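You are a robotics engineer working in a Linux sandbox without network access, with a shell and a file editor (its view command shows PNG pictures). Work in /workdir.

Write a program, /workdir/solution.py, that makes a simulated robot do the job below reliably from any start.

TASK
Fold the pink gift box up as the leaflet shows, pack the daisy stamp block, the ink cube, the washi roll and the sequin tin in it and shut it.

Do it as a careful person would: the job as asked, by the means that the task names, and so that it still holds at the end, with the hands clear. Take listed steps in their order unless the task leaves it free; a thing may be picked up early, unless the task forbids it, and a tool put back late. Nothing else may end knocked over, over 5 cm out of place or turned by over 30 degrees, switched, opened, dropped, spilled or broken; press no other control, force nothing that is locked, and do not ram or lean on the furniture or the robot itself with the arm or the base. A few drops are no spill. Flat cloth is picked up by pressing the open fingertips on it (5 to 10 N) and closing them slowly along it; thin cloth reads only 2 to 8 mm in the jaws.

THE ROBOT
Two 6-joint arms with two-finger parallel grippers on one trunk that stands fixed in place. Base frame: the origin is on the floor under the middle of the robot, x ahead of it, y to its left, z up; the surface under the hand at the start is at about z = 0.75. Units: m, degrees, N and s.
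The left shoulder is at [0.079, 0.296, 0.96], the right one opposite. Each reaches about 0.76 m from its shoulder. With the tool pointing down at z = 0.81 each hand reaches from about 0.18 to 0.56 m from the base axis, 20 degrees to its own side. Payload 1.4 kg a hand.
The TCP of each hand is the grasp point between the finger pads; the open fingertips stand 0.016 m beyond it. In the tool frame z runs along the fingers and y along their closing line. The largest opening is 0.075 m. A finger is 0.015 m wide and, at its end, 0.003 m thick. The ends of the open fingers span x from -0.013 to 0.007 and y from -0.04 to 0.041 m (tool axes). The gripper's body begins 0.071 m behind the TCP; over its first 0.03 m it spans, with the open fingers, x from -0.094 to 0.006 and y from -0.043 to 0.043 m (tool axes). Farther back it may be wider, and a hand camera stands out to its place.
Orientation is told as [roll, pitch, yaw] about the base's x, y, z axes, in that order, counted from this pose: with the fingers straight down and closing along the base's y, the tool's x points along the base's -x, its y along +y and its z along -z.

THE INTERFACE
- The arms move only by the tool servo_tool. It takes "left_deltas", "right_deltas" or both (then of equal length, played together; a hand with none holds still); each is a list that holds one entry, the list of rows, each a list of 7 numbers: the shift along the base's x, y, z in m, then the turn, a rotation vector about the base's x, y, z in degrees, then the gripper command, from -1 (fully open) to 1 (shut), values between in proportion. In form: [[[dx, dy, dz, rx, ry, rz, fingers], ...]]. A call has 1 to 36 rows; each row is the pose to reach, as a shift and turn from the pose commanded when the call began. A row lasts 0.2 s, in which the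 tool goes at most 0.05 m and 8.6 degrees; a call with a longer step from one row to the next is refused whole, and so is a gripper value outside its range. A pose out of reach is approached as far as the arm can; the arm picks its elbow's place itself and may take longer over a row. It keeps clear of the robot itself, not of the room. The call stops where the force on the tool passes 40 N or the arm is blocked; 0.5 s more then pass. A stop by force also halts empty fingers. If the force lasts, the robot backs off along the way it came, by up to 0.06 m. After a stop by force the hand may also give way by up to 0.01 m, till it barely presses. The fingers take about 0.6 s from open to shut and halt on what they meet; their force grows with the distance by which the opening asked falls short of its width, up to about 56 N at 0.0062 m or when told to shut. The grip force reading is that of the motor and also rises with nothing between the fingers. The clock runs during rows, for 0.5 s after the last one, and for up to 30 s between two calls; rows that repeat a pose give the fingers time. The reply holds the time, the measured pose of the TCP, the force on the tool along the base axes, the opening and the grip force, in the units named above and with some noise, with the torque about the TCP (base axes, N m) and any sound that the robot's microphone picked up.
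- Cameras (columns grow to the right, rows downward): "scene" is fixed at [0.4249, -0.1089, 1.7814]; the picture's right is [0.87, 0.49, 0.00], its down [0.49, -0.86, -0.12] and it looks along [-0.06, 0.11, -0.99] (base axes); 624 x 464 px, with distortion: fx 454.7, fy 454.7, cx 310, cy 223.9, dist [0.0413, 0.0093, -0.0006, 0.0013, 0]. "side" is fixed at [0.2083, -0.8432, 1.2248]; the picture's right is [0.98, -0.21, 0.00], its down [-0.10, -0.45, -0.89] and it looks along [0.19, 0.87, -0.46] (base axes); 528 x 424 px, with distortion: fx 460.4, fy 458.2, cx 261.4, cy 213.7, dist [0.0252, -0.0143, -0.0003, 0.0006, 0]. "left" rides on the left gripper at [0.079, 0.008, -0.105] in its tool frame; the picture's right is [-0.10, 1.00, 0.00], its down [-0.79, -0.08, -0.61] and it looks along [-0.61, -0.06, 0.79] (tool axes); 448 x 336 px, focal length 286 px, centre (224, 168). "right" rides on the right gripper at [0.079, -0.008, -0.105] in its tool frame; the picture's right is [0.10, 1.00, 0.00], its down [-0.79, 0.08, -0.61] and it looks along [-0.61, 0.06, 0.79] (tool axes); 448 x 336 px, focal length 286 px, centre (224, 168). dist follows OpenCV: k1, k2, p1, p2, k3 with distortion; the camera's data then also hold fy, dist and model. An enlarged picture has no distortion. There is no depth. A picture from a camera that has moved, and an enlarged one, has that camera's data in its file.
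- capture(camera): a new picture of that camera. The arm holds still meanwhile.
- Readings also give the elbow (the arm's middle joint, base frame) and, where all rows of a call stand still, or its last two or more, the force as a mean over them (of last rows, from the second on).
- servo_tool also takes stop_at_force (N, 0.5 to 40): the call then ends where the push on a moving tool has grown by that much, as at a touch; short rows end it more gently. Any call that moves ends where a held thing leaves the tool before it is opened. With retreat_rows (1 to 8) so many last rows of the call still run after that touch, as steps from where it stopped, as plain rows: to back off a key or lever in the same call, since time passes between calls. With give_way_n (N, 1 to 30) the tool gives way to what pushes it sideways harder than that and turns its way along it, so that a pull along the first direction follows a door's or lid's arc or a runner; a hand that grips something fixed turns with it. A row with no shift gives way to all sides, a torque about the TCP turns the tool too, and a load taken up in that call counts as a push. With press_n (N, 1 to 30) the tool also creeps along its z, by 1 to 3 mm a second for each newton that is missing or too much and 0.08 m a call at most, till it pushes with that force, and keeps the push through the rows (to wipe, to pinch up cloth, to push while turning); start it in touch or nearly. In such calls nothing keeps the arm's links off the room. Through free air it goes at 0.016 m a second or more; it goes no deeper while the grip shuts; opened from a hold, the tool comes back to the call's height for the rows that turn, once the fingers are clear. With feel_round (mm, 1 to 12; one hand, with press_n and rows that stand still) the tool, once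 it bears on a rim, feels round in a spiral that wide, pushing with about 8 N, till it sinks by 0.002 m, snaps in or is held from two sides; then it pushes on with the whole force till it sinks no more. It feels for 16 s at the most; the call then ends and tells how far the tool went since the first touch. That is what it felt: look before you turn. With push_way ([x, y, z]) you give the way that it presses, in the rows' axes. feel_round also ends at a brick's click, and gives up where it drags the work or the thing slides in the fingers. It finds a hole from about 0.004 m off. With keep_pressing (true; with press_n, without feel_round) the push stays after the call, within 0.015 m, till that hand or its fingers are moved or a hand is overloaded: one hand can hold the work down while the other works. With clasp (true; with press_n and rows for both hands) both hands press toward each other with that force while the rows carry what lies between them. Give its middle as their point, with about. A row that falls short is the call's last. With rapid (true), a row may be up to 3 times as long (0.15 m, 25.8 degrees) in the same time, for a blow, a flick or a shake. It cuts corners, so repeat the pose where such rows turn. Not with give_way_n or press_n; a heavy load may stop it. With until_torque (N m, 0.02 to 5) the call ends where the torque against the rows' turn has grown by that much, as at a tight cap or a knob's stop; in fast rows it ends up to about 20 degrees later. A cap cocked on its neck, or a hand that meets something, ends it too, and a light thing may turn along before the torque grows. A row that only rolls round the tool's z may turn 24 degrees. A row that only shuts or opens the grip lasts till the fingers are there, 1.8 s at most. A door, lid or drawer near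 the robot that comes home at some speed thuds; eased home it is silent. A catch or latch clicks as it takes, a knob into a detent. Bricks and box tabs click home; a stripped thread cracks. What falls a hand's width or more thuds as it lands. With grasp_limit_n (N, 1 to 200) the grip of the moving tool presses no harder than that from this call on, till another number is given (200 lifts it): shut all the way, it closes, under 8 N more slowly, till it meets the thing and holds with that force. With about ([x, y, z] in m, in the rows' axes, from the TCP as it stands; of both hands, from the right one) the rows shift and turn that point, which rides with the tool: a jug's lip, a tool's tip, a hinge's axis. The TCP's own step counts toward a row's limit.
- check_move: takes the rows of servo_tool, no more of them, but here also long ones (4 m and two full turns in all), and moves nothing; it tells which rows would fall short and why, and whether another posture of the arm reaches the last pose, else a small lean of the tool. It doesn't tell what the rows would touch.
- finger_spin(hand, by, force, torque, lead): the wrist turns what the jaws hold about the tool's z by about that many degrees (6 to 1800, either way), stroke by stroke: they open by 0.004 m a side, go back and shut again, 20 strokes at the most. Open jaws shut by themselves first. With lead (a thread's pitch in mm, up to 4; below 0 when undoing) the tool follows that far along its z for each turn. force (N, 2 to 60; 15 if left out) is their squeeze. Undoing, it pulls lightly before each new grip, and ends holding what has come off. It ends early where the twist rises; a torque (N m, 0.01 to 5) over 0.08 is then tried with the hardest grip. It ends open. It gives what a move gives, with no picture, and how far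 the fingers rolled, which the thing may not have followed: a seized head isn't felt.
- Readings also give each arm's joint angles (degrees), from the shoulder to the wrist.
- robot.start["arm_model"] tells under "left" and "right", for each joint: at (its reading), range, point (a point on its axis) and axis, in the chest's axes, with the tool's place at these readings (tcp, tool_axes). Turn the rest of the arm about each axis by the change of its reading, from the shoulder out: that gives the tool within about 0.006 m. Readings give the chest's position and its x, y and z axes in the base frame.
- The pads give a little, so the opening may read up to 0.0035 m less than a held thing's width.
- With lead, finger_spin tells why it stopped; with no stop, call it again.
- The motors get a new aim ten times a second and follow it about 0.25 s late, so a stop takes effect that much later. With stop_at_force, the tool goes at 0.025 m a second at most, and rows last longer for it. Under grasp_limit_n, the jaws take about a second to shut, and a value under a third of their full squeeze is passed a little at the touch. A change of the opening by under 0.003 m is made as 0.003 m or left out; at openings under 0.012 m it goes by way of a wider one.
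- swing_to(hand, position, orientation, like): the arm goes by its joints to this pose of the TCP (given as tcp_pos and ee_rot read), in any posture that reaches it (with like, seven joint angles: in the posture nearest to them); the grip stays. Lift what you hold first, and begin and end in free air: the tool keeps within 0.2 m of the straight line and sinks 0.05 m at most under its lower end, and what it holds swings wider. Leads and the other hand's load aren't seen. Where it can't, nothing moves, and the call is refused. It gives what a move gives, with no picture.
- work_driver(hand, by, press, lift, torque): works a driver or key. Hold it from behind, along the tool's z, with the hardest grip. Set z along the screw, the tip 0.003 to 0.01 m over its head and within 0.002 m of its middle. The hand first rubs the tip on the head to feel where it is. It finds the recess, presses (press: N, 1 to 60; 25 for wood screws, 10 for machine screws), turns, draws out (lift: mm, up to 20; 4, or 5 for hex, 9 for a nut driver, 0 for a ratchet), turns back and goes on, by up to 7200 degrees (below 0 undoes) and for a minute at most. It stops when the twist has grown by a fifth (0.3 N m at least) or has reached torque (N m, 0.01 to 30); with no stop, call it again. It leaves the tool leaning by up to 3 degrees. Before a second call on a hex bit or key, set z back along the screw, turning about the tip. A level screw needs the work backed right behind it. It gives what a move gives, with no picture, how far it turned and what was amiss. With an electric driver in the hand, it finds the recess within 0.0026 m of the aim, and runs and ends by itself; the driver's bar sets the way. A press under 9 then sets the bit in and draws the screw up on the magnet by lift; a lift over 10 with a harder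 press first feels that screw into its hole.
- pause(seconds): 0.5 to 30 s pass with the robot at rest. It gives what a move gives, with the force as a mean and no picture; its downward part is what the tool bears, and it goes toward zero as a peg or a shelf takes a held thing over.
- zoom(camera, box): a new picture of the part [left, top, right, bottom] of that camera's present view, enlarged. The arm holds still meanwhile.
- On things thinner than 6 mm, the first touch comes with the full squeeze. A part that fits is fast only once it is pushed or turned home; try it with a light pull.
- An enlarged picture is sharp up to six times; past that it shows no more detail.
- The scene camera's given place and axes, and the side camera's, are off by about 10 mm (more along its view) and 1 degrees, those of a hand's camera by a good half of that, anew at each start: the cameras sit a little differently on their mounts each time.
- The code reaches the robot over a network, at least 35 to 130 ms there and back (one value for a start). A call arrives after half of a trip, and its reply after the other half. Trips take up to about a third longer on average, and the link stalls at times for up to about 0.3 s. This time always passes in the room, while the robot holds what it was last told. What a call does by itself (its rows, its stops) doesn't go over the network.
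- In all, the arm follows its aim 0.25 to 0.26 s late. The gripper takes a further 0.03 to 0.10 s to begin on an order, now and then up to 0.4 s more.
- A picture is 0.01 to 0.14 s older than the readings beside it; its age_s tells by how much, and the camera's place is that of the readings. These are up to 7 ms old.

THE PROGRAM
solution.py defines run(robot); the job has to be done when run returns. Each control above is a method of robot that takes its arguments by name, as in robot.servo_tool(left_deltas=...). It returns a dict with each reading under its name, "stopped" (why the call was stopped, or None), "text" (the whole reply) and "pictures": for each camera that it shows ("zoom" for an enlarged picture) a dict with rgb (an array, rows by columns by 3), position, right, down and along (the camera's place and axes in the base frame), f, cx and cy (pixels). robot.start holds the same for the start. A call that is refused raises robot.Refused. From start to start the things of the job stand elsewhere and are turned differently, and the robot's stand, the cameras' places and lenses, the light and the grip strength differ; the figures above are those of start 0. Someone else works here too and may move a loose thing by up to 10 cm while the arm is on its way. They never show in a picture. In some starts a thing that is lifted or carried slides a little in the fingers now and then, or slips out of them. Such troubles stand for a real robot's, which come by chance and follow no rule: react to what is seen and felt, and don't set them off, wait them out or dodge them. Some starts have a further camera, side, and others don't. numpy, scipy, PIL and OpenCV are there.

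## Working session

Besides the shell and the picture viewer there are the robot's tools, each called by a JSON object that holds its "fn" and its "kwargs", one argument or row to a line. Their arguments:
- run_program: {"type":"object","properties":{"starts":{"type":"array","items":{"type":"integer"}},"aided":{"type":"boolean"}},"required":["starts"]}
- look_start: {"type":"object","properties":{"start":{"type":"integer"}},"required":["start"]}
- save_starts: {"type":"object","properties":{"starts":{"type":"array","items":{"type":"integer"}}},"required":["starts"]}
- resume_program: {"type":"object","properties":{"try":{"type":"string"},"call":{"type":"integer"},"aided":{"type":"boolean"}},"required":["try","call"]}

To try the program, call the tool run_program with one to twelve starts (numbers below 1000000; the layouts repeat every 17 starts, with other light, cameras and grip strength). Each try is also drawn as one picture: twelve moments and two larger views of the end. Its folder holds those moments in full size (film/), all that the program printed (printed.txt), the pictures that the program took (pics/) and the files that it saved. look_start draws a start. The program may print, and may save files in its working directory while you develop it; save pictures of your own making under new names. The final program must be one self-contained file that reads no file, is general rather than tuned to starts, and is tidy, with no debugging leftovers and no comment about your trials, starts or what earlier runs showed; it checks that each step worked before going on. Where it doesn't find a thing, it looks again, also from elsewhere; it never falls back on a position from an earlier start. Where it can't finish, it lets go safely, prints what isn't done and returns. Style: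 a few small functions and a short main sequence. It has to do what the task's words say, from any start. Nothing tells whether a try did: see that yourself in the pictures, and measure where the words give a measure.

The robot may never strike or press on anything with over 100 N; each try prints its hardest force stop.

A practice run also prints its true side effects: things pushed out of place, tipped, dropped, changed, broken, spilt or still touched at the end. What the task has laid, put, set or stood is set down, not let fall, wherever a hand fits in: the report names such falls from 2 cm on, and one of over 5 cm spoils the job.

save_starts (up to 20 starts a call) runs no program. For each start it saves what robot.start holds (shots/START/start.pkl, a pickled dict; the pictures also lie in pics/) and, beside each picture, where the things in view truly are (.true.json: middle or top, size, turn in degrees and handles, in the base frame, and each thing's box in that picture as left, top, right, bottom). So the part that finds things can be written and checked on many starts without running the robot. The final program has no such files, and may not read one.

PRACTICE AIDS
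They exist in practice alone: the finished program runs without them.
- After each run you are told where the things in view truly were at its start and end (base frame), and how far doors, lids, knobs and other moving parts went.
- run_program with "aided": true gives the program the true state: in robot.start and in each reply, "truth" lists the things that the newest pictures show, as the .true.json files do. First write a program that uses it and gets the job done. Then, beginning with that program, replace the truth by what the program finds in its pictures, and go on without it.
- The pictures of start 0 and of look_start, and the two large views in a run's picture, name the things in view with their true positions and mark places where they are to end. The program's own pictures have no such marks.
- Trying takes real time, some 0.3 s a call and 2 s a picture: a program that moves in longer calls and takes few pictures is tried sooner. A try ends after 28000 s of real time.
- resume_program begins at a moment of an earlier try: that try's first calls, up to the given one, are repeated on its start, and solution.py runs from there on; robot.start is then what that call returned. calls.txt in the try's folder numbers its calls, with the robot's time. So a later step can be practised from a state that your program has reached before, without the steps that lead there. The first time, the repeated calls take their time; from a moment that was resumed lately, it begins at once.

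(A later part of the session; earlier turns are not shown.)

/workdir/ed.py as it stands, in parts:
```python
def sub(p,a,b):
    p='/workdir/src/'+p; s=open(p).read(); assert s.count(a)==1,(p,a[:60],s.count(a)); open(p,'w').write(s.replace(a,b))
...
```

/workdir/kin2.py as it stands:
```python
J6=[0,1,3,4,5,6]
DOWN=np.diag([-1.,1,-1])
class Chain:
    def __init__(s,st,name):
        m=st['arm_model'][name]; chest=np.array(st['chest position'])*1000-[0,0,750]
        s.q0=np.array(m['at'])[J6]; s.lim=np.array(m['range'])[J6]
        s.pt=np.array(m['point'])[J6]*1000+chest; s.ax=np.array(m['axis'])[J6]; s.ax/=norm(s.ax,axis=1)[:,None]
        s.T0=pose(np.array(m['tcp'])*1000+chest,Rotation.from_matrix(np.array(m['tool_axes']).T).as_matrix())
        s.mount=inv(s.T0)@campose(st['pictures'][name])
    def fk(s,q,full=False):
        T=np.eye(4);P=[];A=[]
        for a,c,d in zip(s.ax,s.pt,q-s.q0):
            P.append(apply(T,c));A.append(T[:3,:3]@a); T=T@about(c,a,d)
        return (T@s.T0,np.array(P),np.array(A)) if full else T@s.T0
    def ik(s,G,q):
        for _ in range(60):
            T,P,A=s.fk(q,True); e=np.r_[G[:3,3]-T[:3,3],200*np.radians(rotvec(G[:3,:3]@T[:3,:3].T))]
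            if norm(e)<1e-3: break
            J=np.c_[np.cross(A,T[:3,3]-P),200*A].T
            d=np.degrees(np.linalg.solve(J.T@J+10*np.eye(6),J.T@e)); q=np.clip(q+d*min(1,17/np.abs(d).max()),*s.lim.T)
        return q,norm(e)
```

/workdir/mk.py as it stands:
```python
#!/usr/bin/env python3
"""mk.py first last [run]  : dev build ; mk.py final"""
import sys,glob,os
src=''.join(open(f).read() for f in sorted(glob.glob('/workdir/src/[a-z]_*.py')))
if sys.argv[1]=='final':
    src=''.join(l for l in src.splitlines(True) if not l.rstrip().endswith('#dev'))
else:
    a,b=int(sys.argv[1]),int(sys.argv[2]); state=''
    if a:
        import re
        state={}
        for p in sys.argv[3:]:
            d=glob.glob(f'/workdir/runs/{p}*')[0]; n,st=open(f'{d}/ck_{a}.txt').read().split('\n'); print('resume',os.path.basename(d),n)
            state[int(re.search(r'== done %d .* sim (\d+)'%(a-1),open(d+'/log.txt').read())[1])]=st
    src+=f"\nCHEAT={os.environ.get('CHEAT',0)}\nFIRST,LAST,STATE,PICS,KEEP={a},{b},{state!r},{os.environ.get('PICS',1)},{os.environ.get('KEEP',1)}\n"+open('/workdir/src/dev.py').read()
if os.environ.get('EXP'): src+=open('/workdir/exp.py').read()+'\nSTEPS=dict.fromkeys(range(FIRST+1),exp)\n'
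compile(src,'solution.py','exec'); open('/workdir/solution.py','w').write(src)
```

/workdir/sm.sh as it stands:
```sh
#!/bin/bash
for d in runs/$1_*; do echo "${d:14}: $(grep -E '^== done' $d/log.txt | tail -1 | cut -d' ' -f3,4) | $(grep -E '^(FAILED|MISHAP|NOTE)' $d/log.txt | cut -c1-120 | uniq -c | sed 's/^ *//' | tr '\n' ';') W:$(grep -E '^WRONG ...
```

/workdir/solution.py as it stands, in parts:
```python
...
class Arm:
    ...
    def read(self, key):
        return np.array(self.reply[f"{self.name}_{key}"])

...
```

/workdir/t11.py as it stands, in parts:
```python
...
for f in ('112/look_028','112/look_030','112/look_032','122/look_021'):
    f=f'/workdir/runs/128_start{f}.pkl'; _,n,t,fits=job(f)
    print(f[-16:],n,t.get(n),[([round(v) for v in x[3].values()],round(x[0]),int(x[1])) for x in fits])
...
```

{"fn": "run_program", "kwargs": {
  "starts": [112,129,146,130,133,139],
  "aided": true
}}

```text
start 112: the program ran to its end; ended at 1754 s after 791 calls; force stops 1, the hardest at 40 N; side effects: none; picture: runs/129_start112/film.png
truly, at the start (base frame, m): pink gift box middle [0.477, -0.131, 0.751], turned 176.0 degrees; daisy stamp block middle [0.346, 0.18, 0.768], turned 109.0 degrees; pink gift box inside top [0.477, -0.133, 0.753], turned 176.0 degrees; ink cube middle [0.326, 0.258, 0.768], turned 99.0 degrees; washi roll middle [0.433, 0.203, 0.768], turned -75.0 degrees; sequin tin middle [0.413, 0.281, 0.767], turned 115.0 degrees; pink gift box right side middle [0.357, -0.123, 0.751], turned to 0.0 degrees (shut 90.0, open 0.0); pink gift box right front ear middle [0.365, -0.011, 0.751], turned to -0.0 degrees (shut 90.0, open 0.0); order board middle [0.38, 0.231, 0.754], turned 105.0 degrees; pink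 gift box right back ear middle [0.349, -0.233, 0.751], turned to 0.0 degrees (shut 90.0, open 0.0); pink gift box front wall middle [0.485, -0.021, 0.751], turned to -0.0 degrees (shut 90.0, open 0.0); pink gift box wall top middle [0.487, 0.006, 0.751], turned to -0.0 degrees (shut 90.0, open 0.0); pink gift box inner wall middle [0.489, 0.033, 0.751], turned to 0.0 degrees (shut 90.0, open 0.0); pink gift box back wall middle [0.469, -0.242, 0.751], turned to -0.0 degrees (shut 90.0, open 0.0); pink gift box right lid wing middle [0.351, -0.342, 0.751], turned to 0.0 degrees (shut 90.0, open 0.0); pink gift box left side middle [0.597, -0.14, 0.751], turned to 0.0 degrees (shut 90.0, open 0.0)
truly, at the end (base frame, m): pink gift box middle [0.38, -0.142, 0.751], turned -178.0 degrees; daisy stamp block middle [0.345, -0.173, 0.763], turned 92.0 degrees; pink gift box inside top [0.38, -0.143, 0.753], turned -178.0 degrees; ink cube middle [0.423, -0.166, 0.763], turned 17.0 degrees; washi roll middle [0.343, -0.114, 0.763], turned -137.0 degrees; sequin tin middle [0.422, -0.111, 0.762], turned 36.0 degrees; pink gift box right back ear middle [0.313, -0.228, 0.776], turned to 89.6 degrees (shut 90.0, open 0.0); order board middle [0.38, 0.23, 0.754], turned 105.0 degrees; pink gift box back wall middle [0.383, -0.229, 0.776], turned to 87.9 degrees (shut 90.0, open 0.0); pink gift box left back ear middle [0.452, -0.222, 0.776], turned to 89.4 degrees (shut 90.0, open 0.0)
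truly, parts that move: pink gift box right side turns from 90 (shut) to 0 (open) degrees: 0 at the start, 0 to 141.9 on the way, 89.6 at the end; pink gift box right front ear turns from 90 (shut) to 0 (open) degrees: -0 at the start, -16.5 to 149.4 on the way, 89.6 at the end; pink gift box right back ear turns from 90 (shut) to 0 (open) degrees: 0 at the start, -16.4 to 152 on the way, 89.6 at the end; pink gift box front wall turns from 90 (shut) to 0 (open) degrees: -0 at the start, -0.1 to 91.5 on the way, 89.4 at the end; pink gift box wall top turns from 90 (shut) to 0 (open) degrees: -0 at the start, -0 to 97.3 on the way, 88 at the end; pink gift box inner wall turns from 90 (shut) to 0 (open) degrees: 0 at the start, -0.5 to 111.1 on the way, 91.2 at the end; pink gift box back wall turns from 90 (shut) to 0 (open) degrees: -0 at the start, -0.2 to 90.5 on the way, 87.9 at the end; pink gift box right lid wing turns from 90 (shut) to 0 (open) degrees: 0 at the start, 0 to 156.7 on the way, 93.8 at the end

start 129: the program ran to its end; ended at 1531 s after 660 calls; force stops 0; side effects: none; picture: runs/129_start129/film.png
truly, at the start (base frame, m): pink gift box middle [0.477, -0.131, 0.751], turned 176.0 degrees; daisy stamp block middle [0.346, 0.181, 0.768], turned 109.0 degrees; pink gift box inside top [0.477, -0.133, 0.753], turned 176.0 degrees; ink cube middle [0.326, 0.258, 0.768], turned 99.0 degrees; washi roll middle [0.433, 0.203, 0.768], turned -75.0 degrees; sequin tin middle [0.413, 0.281, 0.767], turned 115.0 degrees; order board middle [0.38, 0.231, 0.754], turned 105.0 degrees; pink gift box right front ear middle [0.365, -0.011, 0.751], turned to -0.0 degrees (shut 90.0, open 0.0); pink gift box right side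 middle [0.357, -0.123, 0.751], turned to 0.0 degrees (shut 90.0, open 0.0); pink gift box right back ear middle [0.349, -0.233, 0.751], turned to 0.0 degrees (shut 90.0, open 0.0); pink gift box front wall middle [0.485, -0.021, 0.751], turned to -0.0 degrees (shut 90.0, open 0.0); pink gift box wall top middle [0.487, 0.007, 0.751], turned to -0.0 degrees (shut 90.0, open 0.0); pink gift box inner wall middle [0.489, 0.034, 0.751], turned to 0.0 degrees (shut 90.0, open 0.0); pink gift box back wall middle [0.469, -0.242, 0.751], turned to -0.0 degrees (shut 90.0, open 0.0); pink gift box right lid wing middle [0.351, -0.342, 0.751], turned to 0.0 degrees (shut 90.0, open 0.0); pink gift box left front ear middle [0.605, -0.027, 0.751], turned to -0.0 degrees (shut 90.0, open 0.0)
truly, at the end (base frame, m): pink gift box middle [0.377, -0.143, 0.751], turned -179.0 degrees; daisy stamp block middle [0.339, -0.176, 0.763], turned 94.0 degrees; pink gift box inside top [0.377, -0.145, 0.753], turned -179.0 degrees; ink cube middle [0.418, -0.169, 0.763], turned 16.0 degrees; washi roll middle [0.34, -0.116, 0.763], turned -134.0 degrees; sequin tin middle [0.419, -0.11, 0.762], turned 41.0 degrees; pink gift box right back ear middle [0.308, -0.227, 0.776], turned to 89.9 degrees (shut 90.0, open 0.0); order board middle [0.38, 0.229, 0.754], turned 104.0 degrees; pink gift box back wall middle [0.378, -0.23, 0.776], turned to 88.0 degrees (shut 90.0, open 0.0); pink gift box left back ear middle [0.447, -0.226, 0.776], turned to 89.4 degrees (shut 90.0, open 0.0)
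truly, parts that move: pink gift box right front ear turns from 90 (shut) to 0 (open) degrees: -0 at the start, -23.2 to 151.4 on the way, 89.6 at the end; pink gift box right side turns from 90 (shut) to 0 (open) degrees: 0 at the start, 0 to 144.4 on the way, 89.6 at the end; pink gift box right back ear turns from 90 (shut) to 0 (open) degrees: 0 at the start, -23.2 to 152.3 on the way, 89.9 at the end; pink gift box front wall turns from 90 (shut) to 0 (open) degrees: -0 at the start, -0.1 to 90.8 on the way, 89.4 at the end; pink gift box wall top turns from 90 (shut) to 0 (open) degrees: -0 at the start, -0 to 98.4 on the way, 90.6 at the end; pink gift box inner wall turns from 90 (shut) to 0 (open) degrees: 0 at the start, 0 to 110.5 on the way, 88.5 at the end; pink gift box back wall turns from 90 (shut) to 0 (open) degrees: -0 at the start, -1 to 90.5 on the way, 88 at the end; pink gift box right lid wing turns from 90 (shut) to 0 (open) degrees: 0 at the start, 0 to 157.2 on the way, 93.8 at the end

start 146: the program ran to its end; ended at 1578 s after 698 calls; force stops 0; side effects: none; picture: runs/129_start146/film.png
truly, at the start (base frame, m): pink gift box middle [0.477, -0.131, 0.751], turned 176.0 degrees; daisy stamp block middle [0.346, 0.18, 0.768], turned 109.0 degrees; pink gift box inside top [0.477, -0.133, 0.753], turned 176.0 degrees; ink cube middle [0.326, 0.258, 0.768], turned 99.0 degrees; washi roll middle [0.433, 0.203, 0.768], turned -75.0 degrees; sequin tin middle [0.413, 0.281, 0.767], turned 115.0 degrees; order board middle [0.38, 0.231, 0.754], turned 105.0 degrees; pink gift box right front ear middle [0.365, -0.011, 0.751], turned to -0.0 degrees (shut 90.0, open 0.0); pink gift box right side middle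 [0.357, -0.123, 0.751], turned to 0.0 degrees (shut 90.0, open 0.0); pink gift box right back ear middle [0.349, -0.233, 0.751], turned to 0.0 degrees (shut 90.0, open 0.0); pink gift box front wall middle [0.485, -0.021, 0.751], turned to -0.0 degrees (shut 90.0, open 0.0); pink gift box wall top middle [0.487, 0.006, 0.751], turned to -0.0 degrees (shut 90.0, open 0.0); pink gift box inner wall middle [0.489, 0.033, 0.751], turned to 0.0 degrees (shut 90.0, open 0.0); pink gift box back wall middle [0.469, -0.242, 0.751], turned to -0.0 degrees (shut 90.0, open 0.0); pink gift box right lid wing middle [0.351, -0.342, 0.751], turned to 0.0 degrees (shut 90.0, open 0.0); pink gift box left front ear middle [0.605, -0.028, 0.751], turned to -0.0 degrees (shut 90.0, open 0.0)
truly, at the end (base frame, m): pink gift box middle [0.375, -0.142, 0.751], turned -177.0 degrees; daisy stamp block middle [0.342, -0.174, 0.763], turned 2.0 degrees; pink gift box inside top [0.375, -0.143, 0.753], turned -177.0 degrees; ink cube middle [0.419, -0.166, 0.763], turned 17.0 degrees; washi roll middle [0.338, -0.117, 0.763], turned -143.0 degrees; sequin tin middle [0.419, -0.113, 0.762], turned 36.0 degrees; order board middle [0.381, 0.231, 0.754], turned 105.0 degrees; pink gift box right back ear middle [0.31, -0.228, 0.776], turned to 89.4 degrees (shut 90.0, open 0.0); pink gift box back wall middle [0.379, -0.229, 0.776], turned to 87.5 degrees (shut 90.0, open 0.0); pink gift box left back ear middle [0.449, -0.222, 0.776], turned to 89.4 degrees (shut 90.0, open 0.0)
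truly, parts that move: pink gift box right front ear turns from 90 (shut) to 0 (open) degrees: -0 at the start, -21.1 to 145.6 on the way, 89.6 at the end; pink gift box right side turns from 90 (shut) to 0 (open) degrees: 0 at the start, 0 to 143.6 on the way, 89.6 at the end; pink gift box right back ear turns from 90 (shut) to 0 (open) degrees: 0 at the start, -21.1 to 152 on the way, 89.4 at the end; pink gift box front wall turns from 90 (shut) to 0 (open) degrees: -0 at the start, -0.1 to 90.9 on the way, 89.4 at the end; pink gift box wall top turns from 90 (shut) to 0 (open) degrees: -0 at the start, -0 to 98.6 on the way, 91.9 at the end; pink gift box inner wall turns from 90 (shut) to 0 (open) degrees: 0 at the start, 0 to 109.7 on the way, 87.2 at the end; pink gift box back wall turns from 90 (shut) to 0 (open) degrees: -0 at the start, -0.4 to 90.5 on the way, 87.5 at the end; pink gift box right lid wing turns from 90 (shut) to 0 (open) degrees: 0 at the start, 0 to 156.7 on the way, 93.4 at the end

start 130: the program ran to its end; ended at 1709 s after 752 calls; force stops 2, the hardest at 40 N; side effects: none; picture: runs/129_start130/film.png
truly, at the start (base frame, m): pink gift box middle [0.488, -0.3, 0.751], turned 168.0 degrees; daisy stamp block middle [0.515, 0.005, 0.768], turned 150.0 degrees; pink gift box inside top [0.488, -0.302, 0.753], turned 168.0 degrees; ink cube middle [0.449, 0.05, 0.768], turned 140.0 degrees; washi roll middle [0.565, 0.08, 0.768], turned -34.0 degrees; sequin tin middle [0.499, 0.125, 0.767], turned 156.0 degrees; pink gift box right side middle [0.37, -0.276, 0.751], turned to 0.0 degrees (shut 90.0, open 0.0); pink gift box right back ear middle [0.348, -0.384, 0.751], turned to 0.0 degrees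 (shut 90.0, open 0.0); pink gift box right front ear middle [0.392, -0.165, 0.751], turned to -0.0 degrees (shut 90.0, open 0.0); pink gift box back wall middle [0.466, -0.408, 0.751], turned to -0.0 degrees (shut 90.0, open 0.0); pink gift box front wall middle [0.51, -0.191, 0.751], turned to -0.0 degrees (shut 90.0, open 0.0); pink gift box wall top middle [0.516, -0.165, 0.751], turned to -0.0 degrees (shut 90.0, open 0.0); pink gift box inner wall middle [0.521, -0.138, 0.751], turned to 0.0 degrees (shut 90.0, open 0.0); pink gift box right lid wing middle [0.335, -0.493, 0.751], turned to 0.0 degrees (shut 90.0, open 0.0); pink gift box lid middle [0.444, -0.512, 0.751], turned to 0.0 degrees (shut 90.0, open 0.0); pink gift box left side middle [0.606, -0.324, 0.751], turned to 0.0 degrees (shut 90.0, open 0.0)
truly, at the end (base frame, m): pink gift box middle [0.408, -0.146, 0.751], turned -179.0 degrees; daisy stamp block middle [0.37, -0.182, 0.763], turned 91.0 degrees; pink gift box inside top [0.408, -0.148, 0.753], turned -179.0 degrees; ink cube middle [0.453, -0.178, 0.763], turned 123.0 degrees; washi roll middle [0.369, -0.119, 0.763], turned -81.0 degrees; sequin tin middle [0.449, -0.122, 0.762], turned 115.0 degrees; pink gift box right back ear middle [0.34, -0.231, 0.776], turned to 89.6 degrees (shut 90.0, open 0.0); pink gift box back wall middle [0.41, -0.234, 0.776], turned to 87.7 degrees (shut 90.0, open 0.0); pink gift box right lid wing middle [0.316, -0.153, 0.777], turned to 91.3 degrees (shut 90.0, open 0.0); pink gift box left back ear middle [0.479, -0.228, 0.776], turned to 89.4 degrees (shut 90.0, open 0.0); pink gift box right side middle [0.311, -0.148, 0.776], turned to 89.6 degrees (shut 90.0, open 0.0); pink gift box lid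 middle [0.408, -0.153, 0.796], turned to 94.6 degrees (shut 90.0, open 0.0)
truly, parts that move: pink gift box right side turns from 90 (shut) to 0 (open) degrees: 0 at the start, 0 to 143.6 on the way, 89.6 at the end; pink gift box right back ear turns from 90 (shut) to 0 (open) degrees: 0 at the start, -21.1 to 152.8 on the way, 89.6 at the end; pink gift box right front ear turns from 90 (shut) to 0 (open) degrees: -0 at the start, -21.2 to 151.1 on the way, 89.6 at the end; pink gift box back wall turns from 90 (shut) to 0 (open) degrees: -0 at the start, -0.6 to 90.5 on the way, 87.7 at the end; pink gift box front wall turns from 90 (shut) to 0 (open) degrees: -0 at the start, -0.1 to 91.7 on the way, 89.4 at the end; pink gift box wall top turns from 90 (shut) to 0 (open) degrees: -0 at the start, -0 to 90.1 on the way, 90.1 at the end; pink gift box inner wall turns from 90 (shut) to 0 (open) degrees: 0 at the start, 0 to 109.9 on the way, 89.1 at the end; pink gift box right lid wing turns from 90 (shut) to 0 (open) degrees: 0 at the start, 0 to 153.3 on the way, 91.3 at the end

start 133: the program ran to its end; ended at 1770 s after 744 calls; force stops 0; side effects: none; picture: runs/129_start133/film.png
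truly, at the start (base frame, m): pink gift box middle [0.51, -0.159, 0.751], turned 166.0 degrees; daisy stamp block middle [0.635, 0.144, 0.768], turned -128.0 degrees; pink gift box inside top [0.509, -0.16, 0.753], turned 166.0 degrees; ink cube middle [0.581, 0.085, 0.768], turned -138.0 degrees; washi roll middle [0.568, 0.205, 0.768], turned 48.0 degrees; sequin tin middle [0.514, 0.145, 0.767], turned -122.0 degrees; pink gift box right side middle [0.393, -0.129, 0.751], turned to 0.0 degrees (shut 90.0, open 0.0); pink gift box right back ear middle [0.366, -0.236, 0.751], turned to 0.0 degrees (shut 90.0, open 0.0); pink gift box right front ear middle [0.421, -0.02, 0.751], turned to -0.0 degrees (shut 90.0, open 0.0); pink gift box right lid wing middle [0.349, -0.344, 0.751], turned to 0.0 degrees (shut 90.0, open 0.0); pink gift box back wall middle [0.483, -0.266, 0.751], turned to -0.0 degrees (shut 90.0, open 0.0); pink gift box front wall middle [0.537, -0.051, 0.751], turned to -0.0 degrees (shut 90.0, open 0.0); pink gift box wall top middle [0.544, -0.025, 0.751], turned to -0.0 degrees (shut 90.0, open 0.0); pink gift box lid middle [0.457, -0.368, 0.751], turned to 0.0 degrees (shut 90.0, open 0.0); pink gift box inner wall middle [0.55, 0.001, 0.751], turned to 0.0 degrees (shut 90.0, open 0.0); pink gift box left side middle [0.627, -0.188, 0.751], turned to 0.0 degrees (shut 90.0, open 0.0)
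truly, at the end (base frame, m): pink gift box middle [0.399, -0.137, 0.751], turned -177.0 degrees; daisy stamp block middle [0.36, -0.175, 0.763], turned -177.0 degrees; pink gift box inside top [0.399, -0.139, 0.753], turned -177.0 degrees; ink cube middle [0.435, -0.16, 0.763], turned -147.0 degrees; washi roll middle [0.356, -0.106, 0.763], turned -15.0 degrees; sequin tin middle [0.436, -0.101, 0.762], turned -179.0 degrees; pink gift box right back ear middle [0.334, -0.224, 0.776], turned to 89.4 degrees (shut 90.0, open 0.0); pink gift box back wall middle [0.403, -0.224, 0.776], turned to 87.5 degrees (shut 90.0, open 0.0); pink gift box left back ear middle [0.473, -0.217, 0.776], turned to 89.4 degrees (shut 90.0, open 0.0); pink gift box right lid wing middle [0.308, -0.146, 0.777], turned to 93.3 degrees (shut 90.0, open 0.0); pink gift box right side middle [0.302, -0.142, 0.776], turned to 89.6 degrees (shut 90.0, open 0.0)
truly, parts that move: pink gift box right side turns from 90 (shut) to 0 (open) degrees: 0 at the start, 0 to 143.4 on the way, 89.6 at the end; pink gift box right back ear turns from 90 (shut) to 0 (open) degrees: 0 at the start, -20.6 to 150.5 on the way, 89.4 at the end; pink gift box right front ear turns from 90 (shut) to 0 (open) degrees: -0 at the start, -20.6 to 148.5 on the way, 89.6 at the end; pink gift box right lid wing turns from 90 (shut) to 0 (open) degrees: 0 at the start, 0 to 156.1 on the way, 93.3 at the end; pink gift box back wall turns from 90 (shut) to 0 (open) degrees: -0 at the start, -0.3 to 90.5 on the way, 87.5 at the end; pink gift box front wall turns from 90 (shut) to 0 (open) degrees: -0 at the start, -0.1 to 90.9 on the way, 89.4 at the end; pink gift box wall top turns from 90 (shut) to 0 (open)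 degrees: -0 at the start, -0 to 98.4 on the way, 90.8 at the end; pink gift box lid turns from 90 (shut) to 0 (open) degrees: 0 at the start, -0.5 to 94.8 on the way, 94.8 at the end

start 139: the program ran to its end; ended at 1894 s after 834 calls; force stops 1, the hardest at 40 N; side effects: none; picture: runs/129_start139/film.png
truly, at the start (base frame, m): pink gift box middle [0.552, -0.21, 0.751], turned 159.0 degrees; daisy stamp block middle [0.492, 0.154, 0.768], turned -45.0 degrees; pink gift box inside top [0.551, -0.211, 0.753], turned 159.0 degrees; ink cube middle [0.544, 0.093, 0.768], turned -55.0 degrees; washi roll middle [0.424, 0.095, 0.768], turned 131.0 degrees; sequin tin middle [0.476, 0.034, 0.767], turned -39.0 degrees; pink gift box right side middle [0.439, -0.167, 0.751], turned to 0.0 degrees (shut 90.0, open 0.0); pink gift box right back ear middle [0.4, -0.27, 0.751], turned to 0.0 degrees (shut 90.0, open 0.0); pink gift box right front ear middle [0.48, -0.062, 0.751], turned to -0.0 degrees (shut 90.0, open 0.0); pink gift box right lid wing middle [0.37, -0.375, 0.751], turned to 0.0 degrees (shut 90.0, open 0.0); pink gift box back wall middle [0.513, -0.313, 0.751], turned to -0.0 degrees (shut 90.0, open 0.0); pink gift box front wall middle [0.592, -0.106, 0.751], turned to -0.0 degrees (shut 90.0, open 0.0); order board middle [0.484, 0.094, 0.754], turned -49.0 degrees; pink gift box wall top middle [0.601, -0.081, 0.751], turned to -0.0 degrees (shut 90.0, open 0.0); pink gift box lid middle [0.475, -0.412, 0.751], turned to 0.0 degrees (shut 90.0, open 0.0); pink gift box inner wall middle [0.611, -0.056, 0.751], turned to 0.0 degrees (shut 90.0, open 0.0)
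truly, at the end (base frame, m): pink gift box middle [0.416, -0.138, 0.751], turned -179.0 degrees; daisy stamp block middle [0.381, -0.183, 0.763], turned -74.0 degrees; pink gift box inside top [0.416, -0.14, 0.753], turned -179.0 degrees; ink cube middle [0.459, -0.175, 0.763], turned -74.0 degrees; washi roll middle [0.379, -0.125, 0.763], turned 87.0 degrees; sequin tin middle [0.461, -0.122, 0.762], turned -74.0 degrees; pink gift box right back ear middle [0.348, -0.223, 0.776], turned to 89.7 degrees (shut 90.0, open 0.0); pink gift box back wall middle [0.417, -0.226, 0.776], turned to 87.5 degrees (shut 90.0, open 0.0); pink gift box right lid wing middle [0.325, -0.144, 0.778], turned to 94.6 degrees (shut 90.0, open 0.0); pink gift box left back ear middle [0.486, -0.221, 0.775], turned to 89.5 degrees (shut 90.0, open 0.0); pink gift box right side middle [0.319, -0.14, 0.776], turned to 89.6 degrees (shut 90.0, open 0.0)
truly, parts that move: pink gift box right side turns from 90 (shut) to 0 (open) degrees: 0 at the start, 0 to 144.4 on the way, 89.6 at the end; pink gift box right back ear turns from 90 (shut) to 0 (open) degrees: 0 at the start, -23.3 to 151 on the way, 89.7 at the end; pink gift box right front ear turns from 90 (shut) to 0 (open) degrees: -0 at the start, -23.3 to 149.6 on the way, 89.6 at the end; pink gift box right lid wing turns from 90 (shut) to 0 (open) degrees: 0 at the start, 0 to 158.6 on the way, 94.6 at the end; pink gift box back wall turns from 90 (shut) to 0 (open) degrees: -0 at the start, -0.4 to 90.5 on the way, 87.5 at the end; pink gift box front wall turns from 90 (shut) to 0 (open) degrees: -0 at the start, -0.1 to 90.8 on the way, 89.4 at the end; pink gift box wall top turns from 90 (shut) to 0 (open) degrees: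 -0 at the start, -0 to 98.3 on the way, 92.2 at the end; pink gift box lid turns from 90 (shut) to 0 (open) degrees: 0 at the start, -0.7 to 94.8 on the way, 94.8 at the end
```

```bash
cd /workdir && ./sm.sh 129; grep -h "^slid" runs/129_start*/log.txt | tr '\n' ' ' | sed 's/slid//g; s/  */ /g'; echo; sed -i 's/128_start/129_start/' t4.py; python3 - < t4.py | head -6
```

```text
112: 7 shut_lid | 1 MISHAP the far side would not stand up |  the right arm was held up ['lay_over', 'play'];1 NOTE  TEST put back; W:
129: 7 shut_lid | 1 NOTE  TEST put back; W:
130: 7 shut_lid | 1 MISHAP the front wall did not lock |  the left arm was held up ['raise_front', 'go', 'play'];1 MISHAP the front wall did not lock |  the left arm was held up ['roll_over', 'follow', 'go', 'play'];1 NOTE  TEST put back;1 NOTE  the washi roll is not held well; W:place,lid,back,
133: 7 shut_lid | 1 NOTE  TEST put back; W:
139: 7 shut_lid | 1 MISHAP the front wall did not lock |  the left arm was held up ['click_tabs', 'go', 'play'];1 MISHAP the front wall did not lock |  the inner wall is caught on the ears ['click_tabs'];1 NOTE  the ink cube is not held well;1 NOTE  TEST put back;2 MISHAP the lid does not stay shut |  the finger has slipped off the front wall ['swing_lid_over']; W:top,
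146: 7 shut_lid | 1 NOTE  the thing has slipped out;1 NOTE  a finger came down on the daisy stamp block;1 NOTE  TEST put back; W:
 [-0.1 -1.1] 0 [-0.1 0.3] [0.2 1.2] [-0.3 -0.2] 0 0 0 [-1.4 -0.9] [-2.1 1.2] 0 [-5.1 8.8] [-0.6 0. ] [-0.6 -0.5] [-0.2 -2.3] 0 0 0 [-0.3 3.5] [-0.4 2.4] [0.5 1.2] [-1.3 10.5] [1.8 7.6] 0 [0.5 3.3] 0 0 [-0. 3.1] [-0.3 -1.6] [-0.2 -1. ] 
112 dai y  5 h  3 s  1 z 1 d 5 | ink y  5 h  6 s  1 z 1 d 6 | was y  7 h  4 s  0 z 0 d 7 | seq y  4 h  5 s  0 z 0 d 5
129 dai y  2 h  2 s  1 z 1 d 5 | ink y  4 h  6 s  0 z 1 d 5 | was y  3 h  4 s  0 z 0 d 5 | seq y  4 h  5 s -0 z 1 d 4
130 dai y  0 h  7 s  4 z 0 d 7 | ink y -3 h  6 s  1 z 0 d 8 | was y  1 h  7 s  2 z 1 d 7 | seq y -2 h  8 s  2 z 0 d 6
133 dai y -0 h -6 s -2 z-3 d 7 | ink y  6 h -0 s -1 z-1 d 7 | was y 10 h  0 s -1 z 0 d10 | seq y  5 h  3 s -1 z 0 d 6
139 dai y -4 h-15 s  1 z-2 d12 | ink y -3 h-12 s  1 z-1 d13 | was y -8 h-20 s  1 z-1 d13 | seq y -3 h-13 s  1 z-2 d10
146 dai y  4 h  4 s  1 z 1 d 7 | ink y  5 h  6 s  1 z 1 d 7 | was y  2 h  4 s  1 z 1 d 8 | seq y  4 h  5 s  1 z 1 d 6
```

```bash
cd /workdir && ls && grep -n "def shut_lid" -A40 src/e_steps.py && grep -n "def until" -A25 src/*.py
```

```text
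blk.pkl
ck.py
dg.py
dry17.py
dryall.py
ed.py
endm.py
ev.py
evA.txt
evC.txt
ev_A.pkl
ev_C.pkl
exp.py
exp_lid_ok.py
flat.py
fr.py
fw.py
kin.py
kin2.py
ld.py
lg.sh
lib0.py
lib1.py
lk.py
lk2.py
lookoff.py
mk.py
mont.py
mont2.py
off.py
pics
pk.py
pr.py
reg.py
reg_lid.pkl
replay.py
runs
sc.py
shots
sm.sh
smoke.py
sol_dev_keep.py
solution.py
solution_final_v1.py
src
src_hook
src_v1
src_v10
src_v2
src_v3
src_v4
src_v5
src_v6
src_v7
src_v8
src_v9
start0
statics.py
t1.png
t1.py
t10.py
t11.py
t2.py
t3.py
t4.py
t5.py
t6.out
t6.py
t7.py
t8.py
t9.py
v.sh
v1.png
var_A.py
var_C.py
vis0.py
729:def shut_lid(bench):
730-    left, right = bench.left, bench.right
731-
732-    def down():
733-        return bench.angles["back"] + bench.angles["lid"]
734-
735-    def attempt():
736-        if down() < 70:
737-            move_box(bench, *HANDY)
738-        if down() < 160:
739-            swing_lid_over(bench)
740-            tuck_flap(left, right)
741-        else:
742-            right.travel(bench.place, on_lid(90, down() - 90, 100, -15), lean(-27), 0, 1)
743-        right.go(on_lid(90, 91, 100, -4), push=-4 * Z, pace=4)
744-        show(bench, right, 'pressed')  #dev
745-        bench.robot.pause(seconds=15)
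746-        inspect(bench, left, "lid", 90 * Y)
747-
748-    inspect(bench, left, "back", 0 * Z)
749-    until(bench, lambda: down() > 176, attempt, "the lid does not stay shut", 3, "lid")
750-
751-
752-# ---------------------------------------------------------------- the job
753-
754-STEPS = {"finding the box": prepare, "folding the sides": fold_sides, "folding the ears": fold_ears,
755-         "locking the front wall": fold_front, "folding the lid's flaps": fold_lid_flaps,
756-         "raising the back wall": raise_back, "packing": pack_things, "shutting the lid": shut_lid}
757-
758-
759-def run(robot):
760-    bench, undone = Bench(robot), list(STEPS)
761-    try:
762-        while undone:
763-            STEPS[undone[0]](bench)
764-            undone.pop(0)
765-        print("The box is folded, packed and shut.")
766-    except Exception as trouble:
767-        print(f"Stopped: {trouble}. Not done: {', '.join(undone)}.")
768-    finally:
769-        bench.let_go()
src/e_steps.py:51:def until(bench, done, attempt, complaint, tries=3, crease=None):
src/e_steps.py-52-    """Repeat an attempt till its result is seen; after a mishap let go and look afresh."""
src/e_steps.py-53-    for _ in range(tries):
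src/e_steps.py-54-        if done():
src/e_steps.py-55-            return
src/e_steps.py-56-        try:
src/e_steps.py-57-            attempt()
src/e_steps.py-58-        except Stuck:
src/e_steps.py-59-            log('MISHAP', complaint, '|', traceback.format_exc().splitlines()[-1][17:], re.findall(r', in (\w+)', traceback.format_exc())[2:])  #dev
src/e_steps.py-60-            look_afresh(bench, crease)
src/e_steps.py-61-    if not done():
src/e_steps.py-62-        raise Stuck(complaint)
src/e_steps.py-63-
src/e_steps.py-64-
src/e_steps.py-65-def true_up(bench, arm, targets):
src/e_steps.py-66-    leans = [(10, 0, 0), (15, -20, 50), (20, 0, 90), (5, 25, 40),
src/e_steps.py-67-             (-10, 0, 0), (15, 20, -50), (20, 0, -90), (5, -25, -40)]
src/e_steps.py-68-
src/e_steps.py-69-    def attempt():
src/e_steps.py-70-        poses = [viewpoint(arm, apply(bench.place, y * Y), *angles) for y, angles in zip(targets * 4, leans)]
src/e_steps.py-71-        calibrate(bench, arm, filter(None, poses))
src/e_steps.py-72-
src/e_steps.py-73-    until(bench, lambda: arm.errors.any(), attempt, f"the {arm.name} hand could not be trued up")
src/e_steps.py-74-
src/e_steps.py-75-
src/e_steps.py-76-def survey(bench):
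```

```bash
cd /workdir && python3 - <<'E'
exec(open('/workdir/ed.py').read())
sub('e_steps.py','"the lid does not stay shut", 3, "lid")','"the lid does not stay shut", 4, "lid")')
E
grep -n "until(bench" src/e_steps.py; ./mk.py final; wc solution.py; grep -nE "truth|#dev|open\(|CHEAT|log\(|show\(" solution.py; awk 'length>120' solution.py | wc -l; python3 -m py_compile solution.py && echo ok; python3 -m pyflakes solution.py 2>&1 | head
```

```text
51:def until(bench, done, attempt, complaint, tries=3, crease=None):
73:    until(bench, lambda: arm.errors.any(), attempt, f"the {arm.name} hand could not be trued up")
159:    until(bench, there, slide, "the box could not be slid into reach", 5)
277:    until(bench, lambda: bench.angles[name] > least - 0.4 * laid, attempt, f"the {name} would not stand up", 14, name)
344:    until(bench, lambda: bench.angles[name] > 72, attempt, f"the {name} would not stay in", 4)
456:    until(bench, lambda: angles["front"] + angles["top"] > 14, attempt, "the inner wall would not lift", 10, "top")
474:    until(bench, locked, attempt, "the front wall did not lock", 4, "front")
511:    until(bench, lambda: bench.angles["back"] > 22, attempt, "the back wall would not come up", 3, "back")
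749:    until(bench, lambda: down() > 176, attempt, "the lid does not stay shut", 4, "lid")
 1543  9077 70051 solution.py
765:    logs = np.log(cv2.GaussianBlur(np.float32(view.rgb), (0, 0), 0.8) + 8)
804:    shade = np.log(from_above(view, np.float32(view.rgb[..., 1]), 0) + 10)[:, abs(GRID[0, :, 1] - y) < 350]
0
ok
python3.13: No module named pyflakes
```

{"fn": "run_program", "kwargs": {
  "starts": [150,151,152,153,154,155,156,157,158,159,160,161]
}}

```text
start 150: the program ran to its end; ended at 1736 s after 733 calls; force stops 0; side effects: none; picture: runs/130_start150/film.png
truly, at the start (base frame, m): pink gift box middle [0.51, -0.159, 0.751], turned 166.0 degrees; daisy stamp block middle [0.635, 0.144, 0.768], turned -128.0 degrees; pink gift box inside top [0.509, -0.16, 0.753], turned 166.0 degrees; ink cube middle [0.581, 0.085, 0.768], turned -138.0 degrees; washi roll middle [0.568, 0.205, 0.768], turned 48.0 degrees; sequin tin middle [0.514, 0.145, 0.767], turned -122.0 degrees; pink gift box right side middle [0.393, -0.129, 0.751], turned to 0.0 degrees (shut 90.0, open 0.0); pink gift box right back ear middle [0.366, -0.236, 0.751], turned to 0.0 degrees (shut 90.0, open 0.0); pink gift box right front ear middle [0.421, -0.02, 0.751], turned to -0.0 degrees (shut 90.0, open 0.0); pink gift box right lid wing middle [0.349, -0.344, 0.751], turned to 0.0 degrees (shut 90.0, open 0.0); pink gift box back wall middle [0.483, -0.266, 0.751], turned to -0.0 degrees (shut 90.0, open 0.0); pink gift box front wall middle [0.537, -0.051, 0.751], turned to -0.0 degrees (shut 90.0, open 0.0); pink gift box wall top middle [0.544, -0.025, 0.751], turned to -0.0 degrees (shut 90.0, open 0.0); pink gift box lid middle [0.457, -0.368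, 0.751], turned to 0.0 degrees (shut 90.0, open 0.0); pink gift box inner wall middle [0.55, 0.001, 0.751], turned to 0.0 degrees (shut 90.0, open 0.0); pink gift box left side middle [0.627, -0.188, 0.751], turned to 0.0 degrees (shut 90.0, open 0.0)
truly, at the end (base frame, m): pink gift box middle [0.394, -0.136, 0.751], turned -179.0 degrees; daisy stamp block middle [0.353, -0.171, 0.763], turned -179.0 degrees; pink gift box inside top [0.394, -0.138, 0.753], turned -179.0 degrees; ink cube middle [0.432, -0.162, 0.763], turned -163.0 degrees; washi roll middle [0.352, -0.109, 0.763], turned -22.0 degrees; sequin tin middle [0.431, -0.107, 0.762], turned 179.0 degrees; pink gift box right back ear middle [0.326, -0.221, 0.776], turned to 89.4 degrees (shut 90.0, open 0.0); pink gift box back wall middle [0.396, -0.223, 0.776], turned to 87.5 degrees (shut 90.0, open 0.0); pink gift box left back ear middle [0.465, -0.218, 0.776], turned to 89.4 degrees (shut 90.0, open 0.0); pink gift box right lid wing middle [0.303, -0.143, 0.778], turned to 94.2 degrees (shut 90.0, open 0.0); pink gift box right side middle [0.297, -0.138, 0.776], turned to 89.6 degrees (shut 90.0, open 0.0)
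truly, parts that move: pink gift box right side turns from 90 (shut) to 0 (open) degrees: 0 at the start, 0 to 143.5 on the way, 89.6 at the end; pink gift box right back ear turns from 90 (shut) to 0 (open) degrees: 0 at the start, -20.8 to 154.4 on the way, 89.4 at the end; pink gift box right front ear turns from 90 (shut) to 0 (open) degrees: -0 at the start, -20.8 to 150 on the way, 89.6 at the end; pink gift box right lid wing turns from 90 (shut) to 0 (open) degrees: 0 at the start, 0 to 157.8 on the way, 94.2 at the end; pink gift box back wall turns from 90 (shut) to 0 (open) degrees: -0 at the start, -0.4 to 90.6 on the way, 87.5 at the end; pink gift box front wall turns from 90 (shut) to 0 (open) degrees: -0 at the start, -0.1 to 91.4 on the way, 89.4 at the end; pink gift box wall top turns from 90 (shut) to 0 (open) degrees: -0 at the start, -0 to 97.5 on the way, 88.6 at the end; pink gift box lid turns from 90 (shut) to 0 (open) degrees: 0 at the start, -0.4 to 94.8 on the way, 94.8 at the end
The box is folded, packed and shut.

start 151: the program ran to its end; ended at 1807 s after 779 calls; force stops 0; side effects: none; picture: runs/130_start151/film.png
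truly, at the start (base frame, m): pink gift box middle [0.419, -0.158, 0.751], turned 166.0 degrees; daisy stamp block middle [0.421, 0.173, 0.768], turned -105.0 degrees; pink gift box inside top [0.419, -0.16, 0.753], turned 166.0 degrees; ink cube middle [0.396, 0.097, 0.768], turned -115.0 degrees; washi roll middle [0.336, 0.201, 0.768], turned 71.0 degrees; sequin tin middle [0.311, 0.125, 0.767], turned -99.0 degrees; pink gift box right side middle [0.302, -0.129, 0.751], turned to 0.0 degrees (shut 90.0, open 0.0); order board middle [0.366, 0.149, 0.754], turned -109.0 degrees; pink gift box right front ear middle [0.33, -0.019, 0.751], turned to -0.0 degrees (shut 90.0, open 0.0); pink gift box right back ear middle [0.276, -0.235, 0.751], turned to 0.0 degrees (shut 90.0, open 0.0); pink gift box front wall middle [0.446, -0.05, 0.751], turned to -0.0 degrees (shut 90.0, open 0.0); pink gift box back wall middle [0.392, -0.265, 0.751], turned to -0.0 degrees (shut 90.0, open 0.0); pink gift box wall top middle [0.453, -0.024, 0.751], turned to -0.0 degrees (shut 90.0, open 0.0); pink gift box inner wall middle [0.46, 0.002, 0.751], turned to 0.0 degrees (shut 90.0, open 0.0); pink gift box right lid wing middle [0.259, -0.344, 0.751], turned to 0.0 degrees (shut 90.0, open 0.0); pink gift box left side middle [0.536, -0.187, 0.751], turned to 0.0 degrees (shut 90.0, open 0.0)
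truly, at the end (base frame, m): pink gift box middle [0.391, -0.133, 0.751], turned -180.0 degrees; daisy stamp block middle [0.352, -0.165, 0.763], turned -179.0 degrees; pink gift box inside top [0.391, -0.135, 0.753], turned -180.0 degrees; ink cube middle [0.43, -0.162, 0.763], turned -164.0 degrees; washi roll middle [0.351, -0.106, 0.763], turned 19.0 degrees; sequin tin middle [0.43, -0.107, 0.762], turned -123.0 degrees; pink gift box right back ear middle [0.321, -0.217, 0.776], turned to 89.4 degrees (shut 90.0, open 0.0); pink gift box back wall middle [0.391, -0.221, 0.776], turned to 87.6 degrees (shut 90.0, open 0.0); pink gift box left back ear middle [0.461, -0.216, 0.776], turned to 89.4 degrees (shut 90.0, open 0.0)
truly, parts that move: pink gift box right side turns from 90 (shut) to 0 (open) degrees: 0 at the start, 0 to 142.5 on the way, 89.6 at the end; pink gift box right front ear turns from 90 (shut) to 0 (open) degrees: -0 at the start, -18 to 149.5 on the way, 89.6 at the end; pink gift box right back ear turns from 90 (shut) to 0 (open) degrees: 0 at the start, -18 to 152 on the way, 89.4 at the end; pink gift box front wall turns from 90 (shut) to 0 (open) degrees: -0 at the start, -0.1 to 90.9 on the way, 89.4 at the end; pink gift box back wall turns from 90 (shut) to 0 (open) degrees: -0 at the start, -0.1 to 90.5 on the way, 87.6 at the end; pink gift box wall top turns from 90 (shut) to 0 (open) degrees: -0 at the start, -0 to 98.4 on the way, 90.7 at the end; pink gift box inner wall turns from 90 (shut) to 0 (open) degrees: 0 at the start, -1 to 110.5 on the way, 88.5 at the end; pink gift box right lid wing turns from 90 (shut) to 0 (open) degrees: 0 at the start, 0 to 155.2 on the way, 92.8 at the end
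The box is folded, packed and shut.

start 152: the program ran to its end; ended at 1564 s after 672 calls; force stops 0; side effects: none; picture: runs/130_start152/film.png
truly, at the start (base frame, m): pink gift box middle [0.498, -0.231, 0.751], turned 172.0 degrees; daisy stamp block middle [0.487, 0.063, 0.768], turned 151.0 degrees; pink gift box inside top [0.498, -0.232, 0.753], turned 172.0 degrees; ink cube middle [0.42, 0.106, 0.768], turned 141.0 degrees; washi roll middle [0.536, 0.139, 0.768], turned -33.0 degrees; sequin tin middle [0.468, 0.182, 0.767], turned 157.0 degrees; pink gift box right front ear middle [0.393, -0.103, 0.751], turned to -0.0 degrees (shut 90.0, open 0.0); pink gift box right side middle [0.378, -0.215, 0.751], turned to 0.0 degrees (shut 90.0, open 0.0); pink gift box right back ear middle [0.364, -0.324, 0.751], turned to 0.0 degrees (shut 90.0, open 0.0); pink gift box front wall middle [0.512, -0.121, 0.751], turned to -0.0 degrees (shut 90.0, open 0.0); pink gift box wall top middle [0.516, -0.094, 0.751], turned to -0.0 degrees (shut 90.0, open 0.0); pink gift box inner wall middle [0.519, -0.067, 0.751], turned to 0.0 degrees (shut 90.0, open 0.0); order board middle [0.478, 0.122, 0.754], turned 147.0 degrees; pink gift box back wall middle [0.483, -0.34, 0.751], turned to -0.0 degrees (shut 90.0, open 0.0); pink gift box right lid wing middle [0.359, -0.434, 0.751], turned to 0.0 degrees (shut 90.0, open 0.0)
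truly, at the end (base frame, m): pink gift box middle [0.395, -0.167, 0.751], turned 179.0 degrees; daisy stamp block middle [0.351, -0.199, 0.763], turned 89.0 degrees; pink gift box inside top [0.395, -0.168, 0.753], turned 179.0 degrees; ink cube middle [0.408, 0.108, 0.768], turned 137.0 degrees; washi roll middle [0.537, 0.139, 0.768], turned -33.0 degrees; sequin tin middle [0.47, 0.182, 0.767], turned 158.0 degrees; pink gift box lid flap middle [0.389, -0.428, 0.883], turned to 70.7 degrees (shut 90.0, open 0.0); pink gift box right lid wing middle [0.299, -0.354, 0.838], turned to 92.2 degrees (shut 90.0, open 0.0); pink gift box lid middle [0.39, -0.363, 0.821], turned to -0.5 degrees (shut 90.0, open 0.0); pink gift box left lid wing middle [0.481, -0.358, 0.838], turned to 94.2 degrees (shut 90.0, open 0.0); pink gift box right back ear middle [0.323, -0.249, 0.776], turned to 89.2 degrees (shut 90.0, open 0.0); pink gift box back wall middle [0.392, -0.274, 0.764], turned to 32.5 degrees (shut 90.0, open 0.0); pink gift box left back ear middle [0.462, -0.253, 0.775], turned to 86.8 degrees (shut 90.0, open 0.0); pink gift box right side middle [0.298, -0.164, 0.776], turned to 88.7 degrees (shut 90.0, open 0.0)
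truly, parts that move: pink gift box right front ear turns from 90 (shut) to 0 (open) degrees: -0 at the start, -21.3 to 151 on the way, 89.6 at the end; pink gift box right side turns from 90 (shut) to 0 (open) degrees: 0 at the start, 0 to 143.7 on the way, 88.7 at the end; pink gift box right back ear turns from 90 (shut) to 0 (open) degrees: 0 at the start, -21.3 to 150.5 on the way, 89.2 at the end; pink gift box front wall turns from 90 (shut) to 0 (open) degrees: -0 at the start, -0.1 to 90.7 on the way, 89.5 at the end; pink gift box wall top turns from 90 (shut) to 0 (open) degrees: -0 at the start, -0 to 98.5 on the way, 80 at the end; pink gift box inner wall turns from 90 (shut) to 0 (open) degrees: 0 at the start, -1.1 to 108.8 on the way, 99 at the end; pink gift box back wall turns from 90 (shut) to 0 (open) degrees: -0 at the start, -0.3 to 32.6 on the way, 32.5 at the end; pink gift box right lid wing turns from 90 (shut) to 0 (open) degrees: 0 at the start, 0 to 154.1 on the way, 92.2 at the end
Stopped: the ink cube is not in the box. Not done: packing, shutting the lid.

start 153: the program ran to its end; ended at 1554 s after 697 calls; force stops 0; side effects: none; picture: runs/130_start153/film.png
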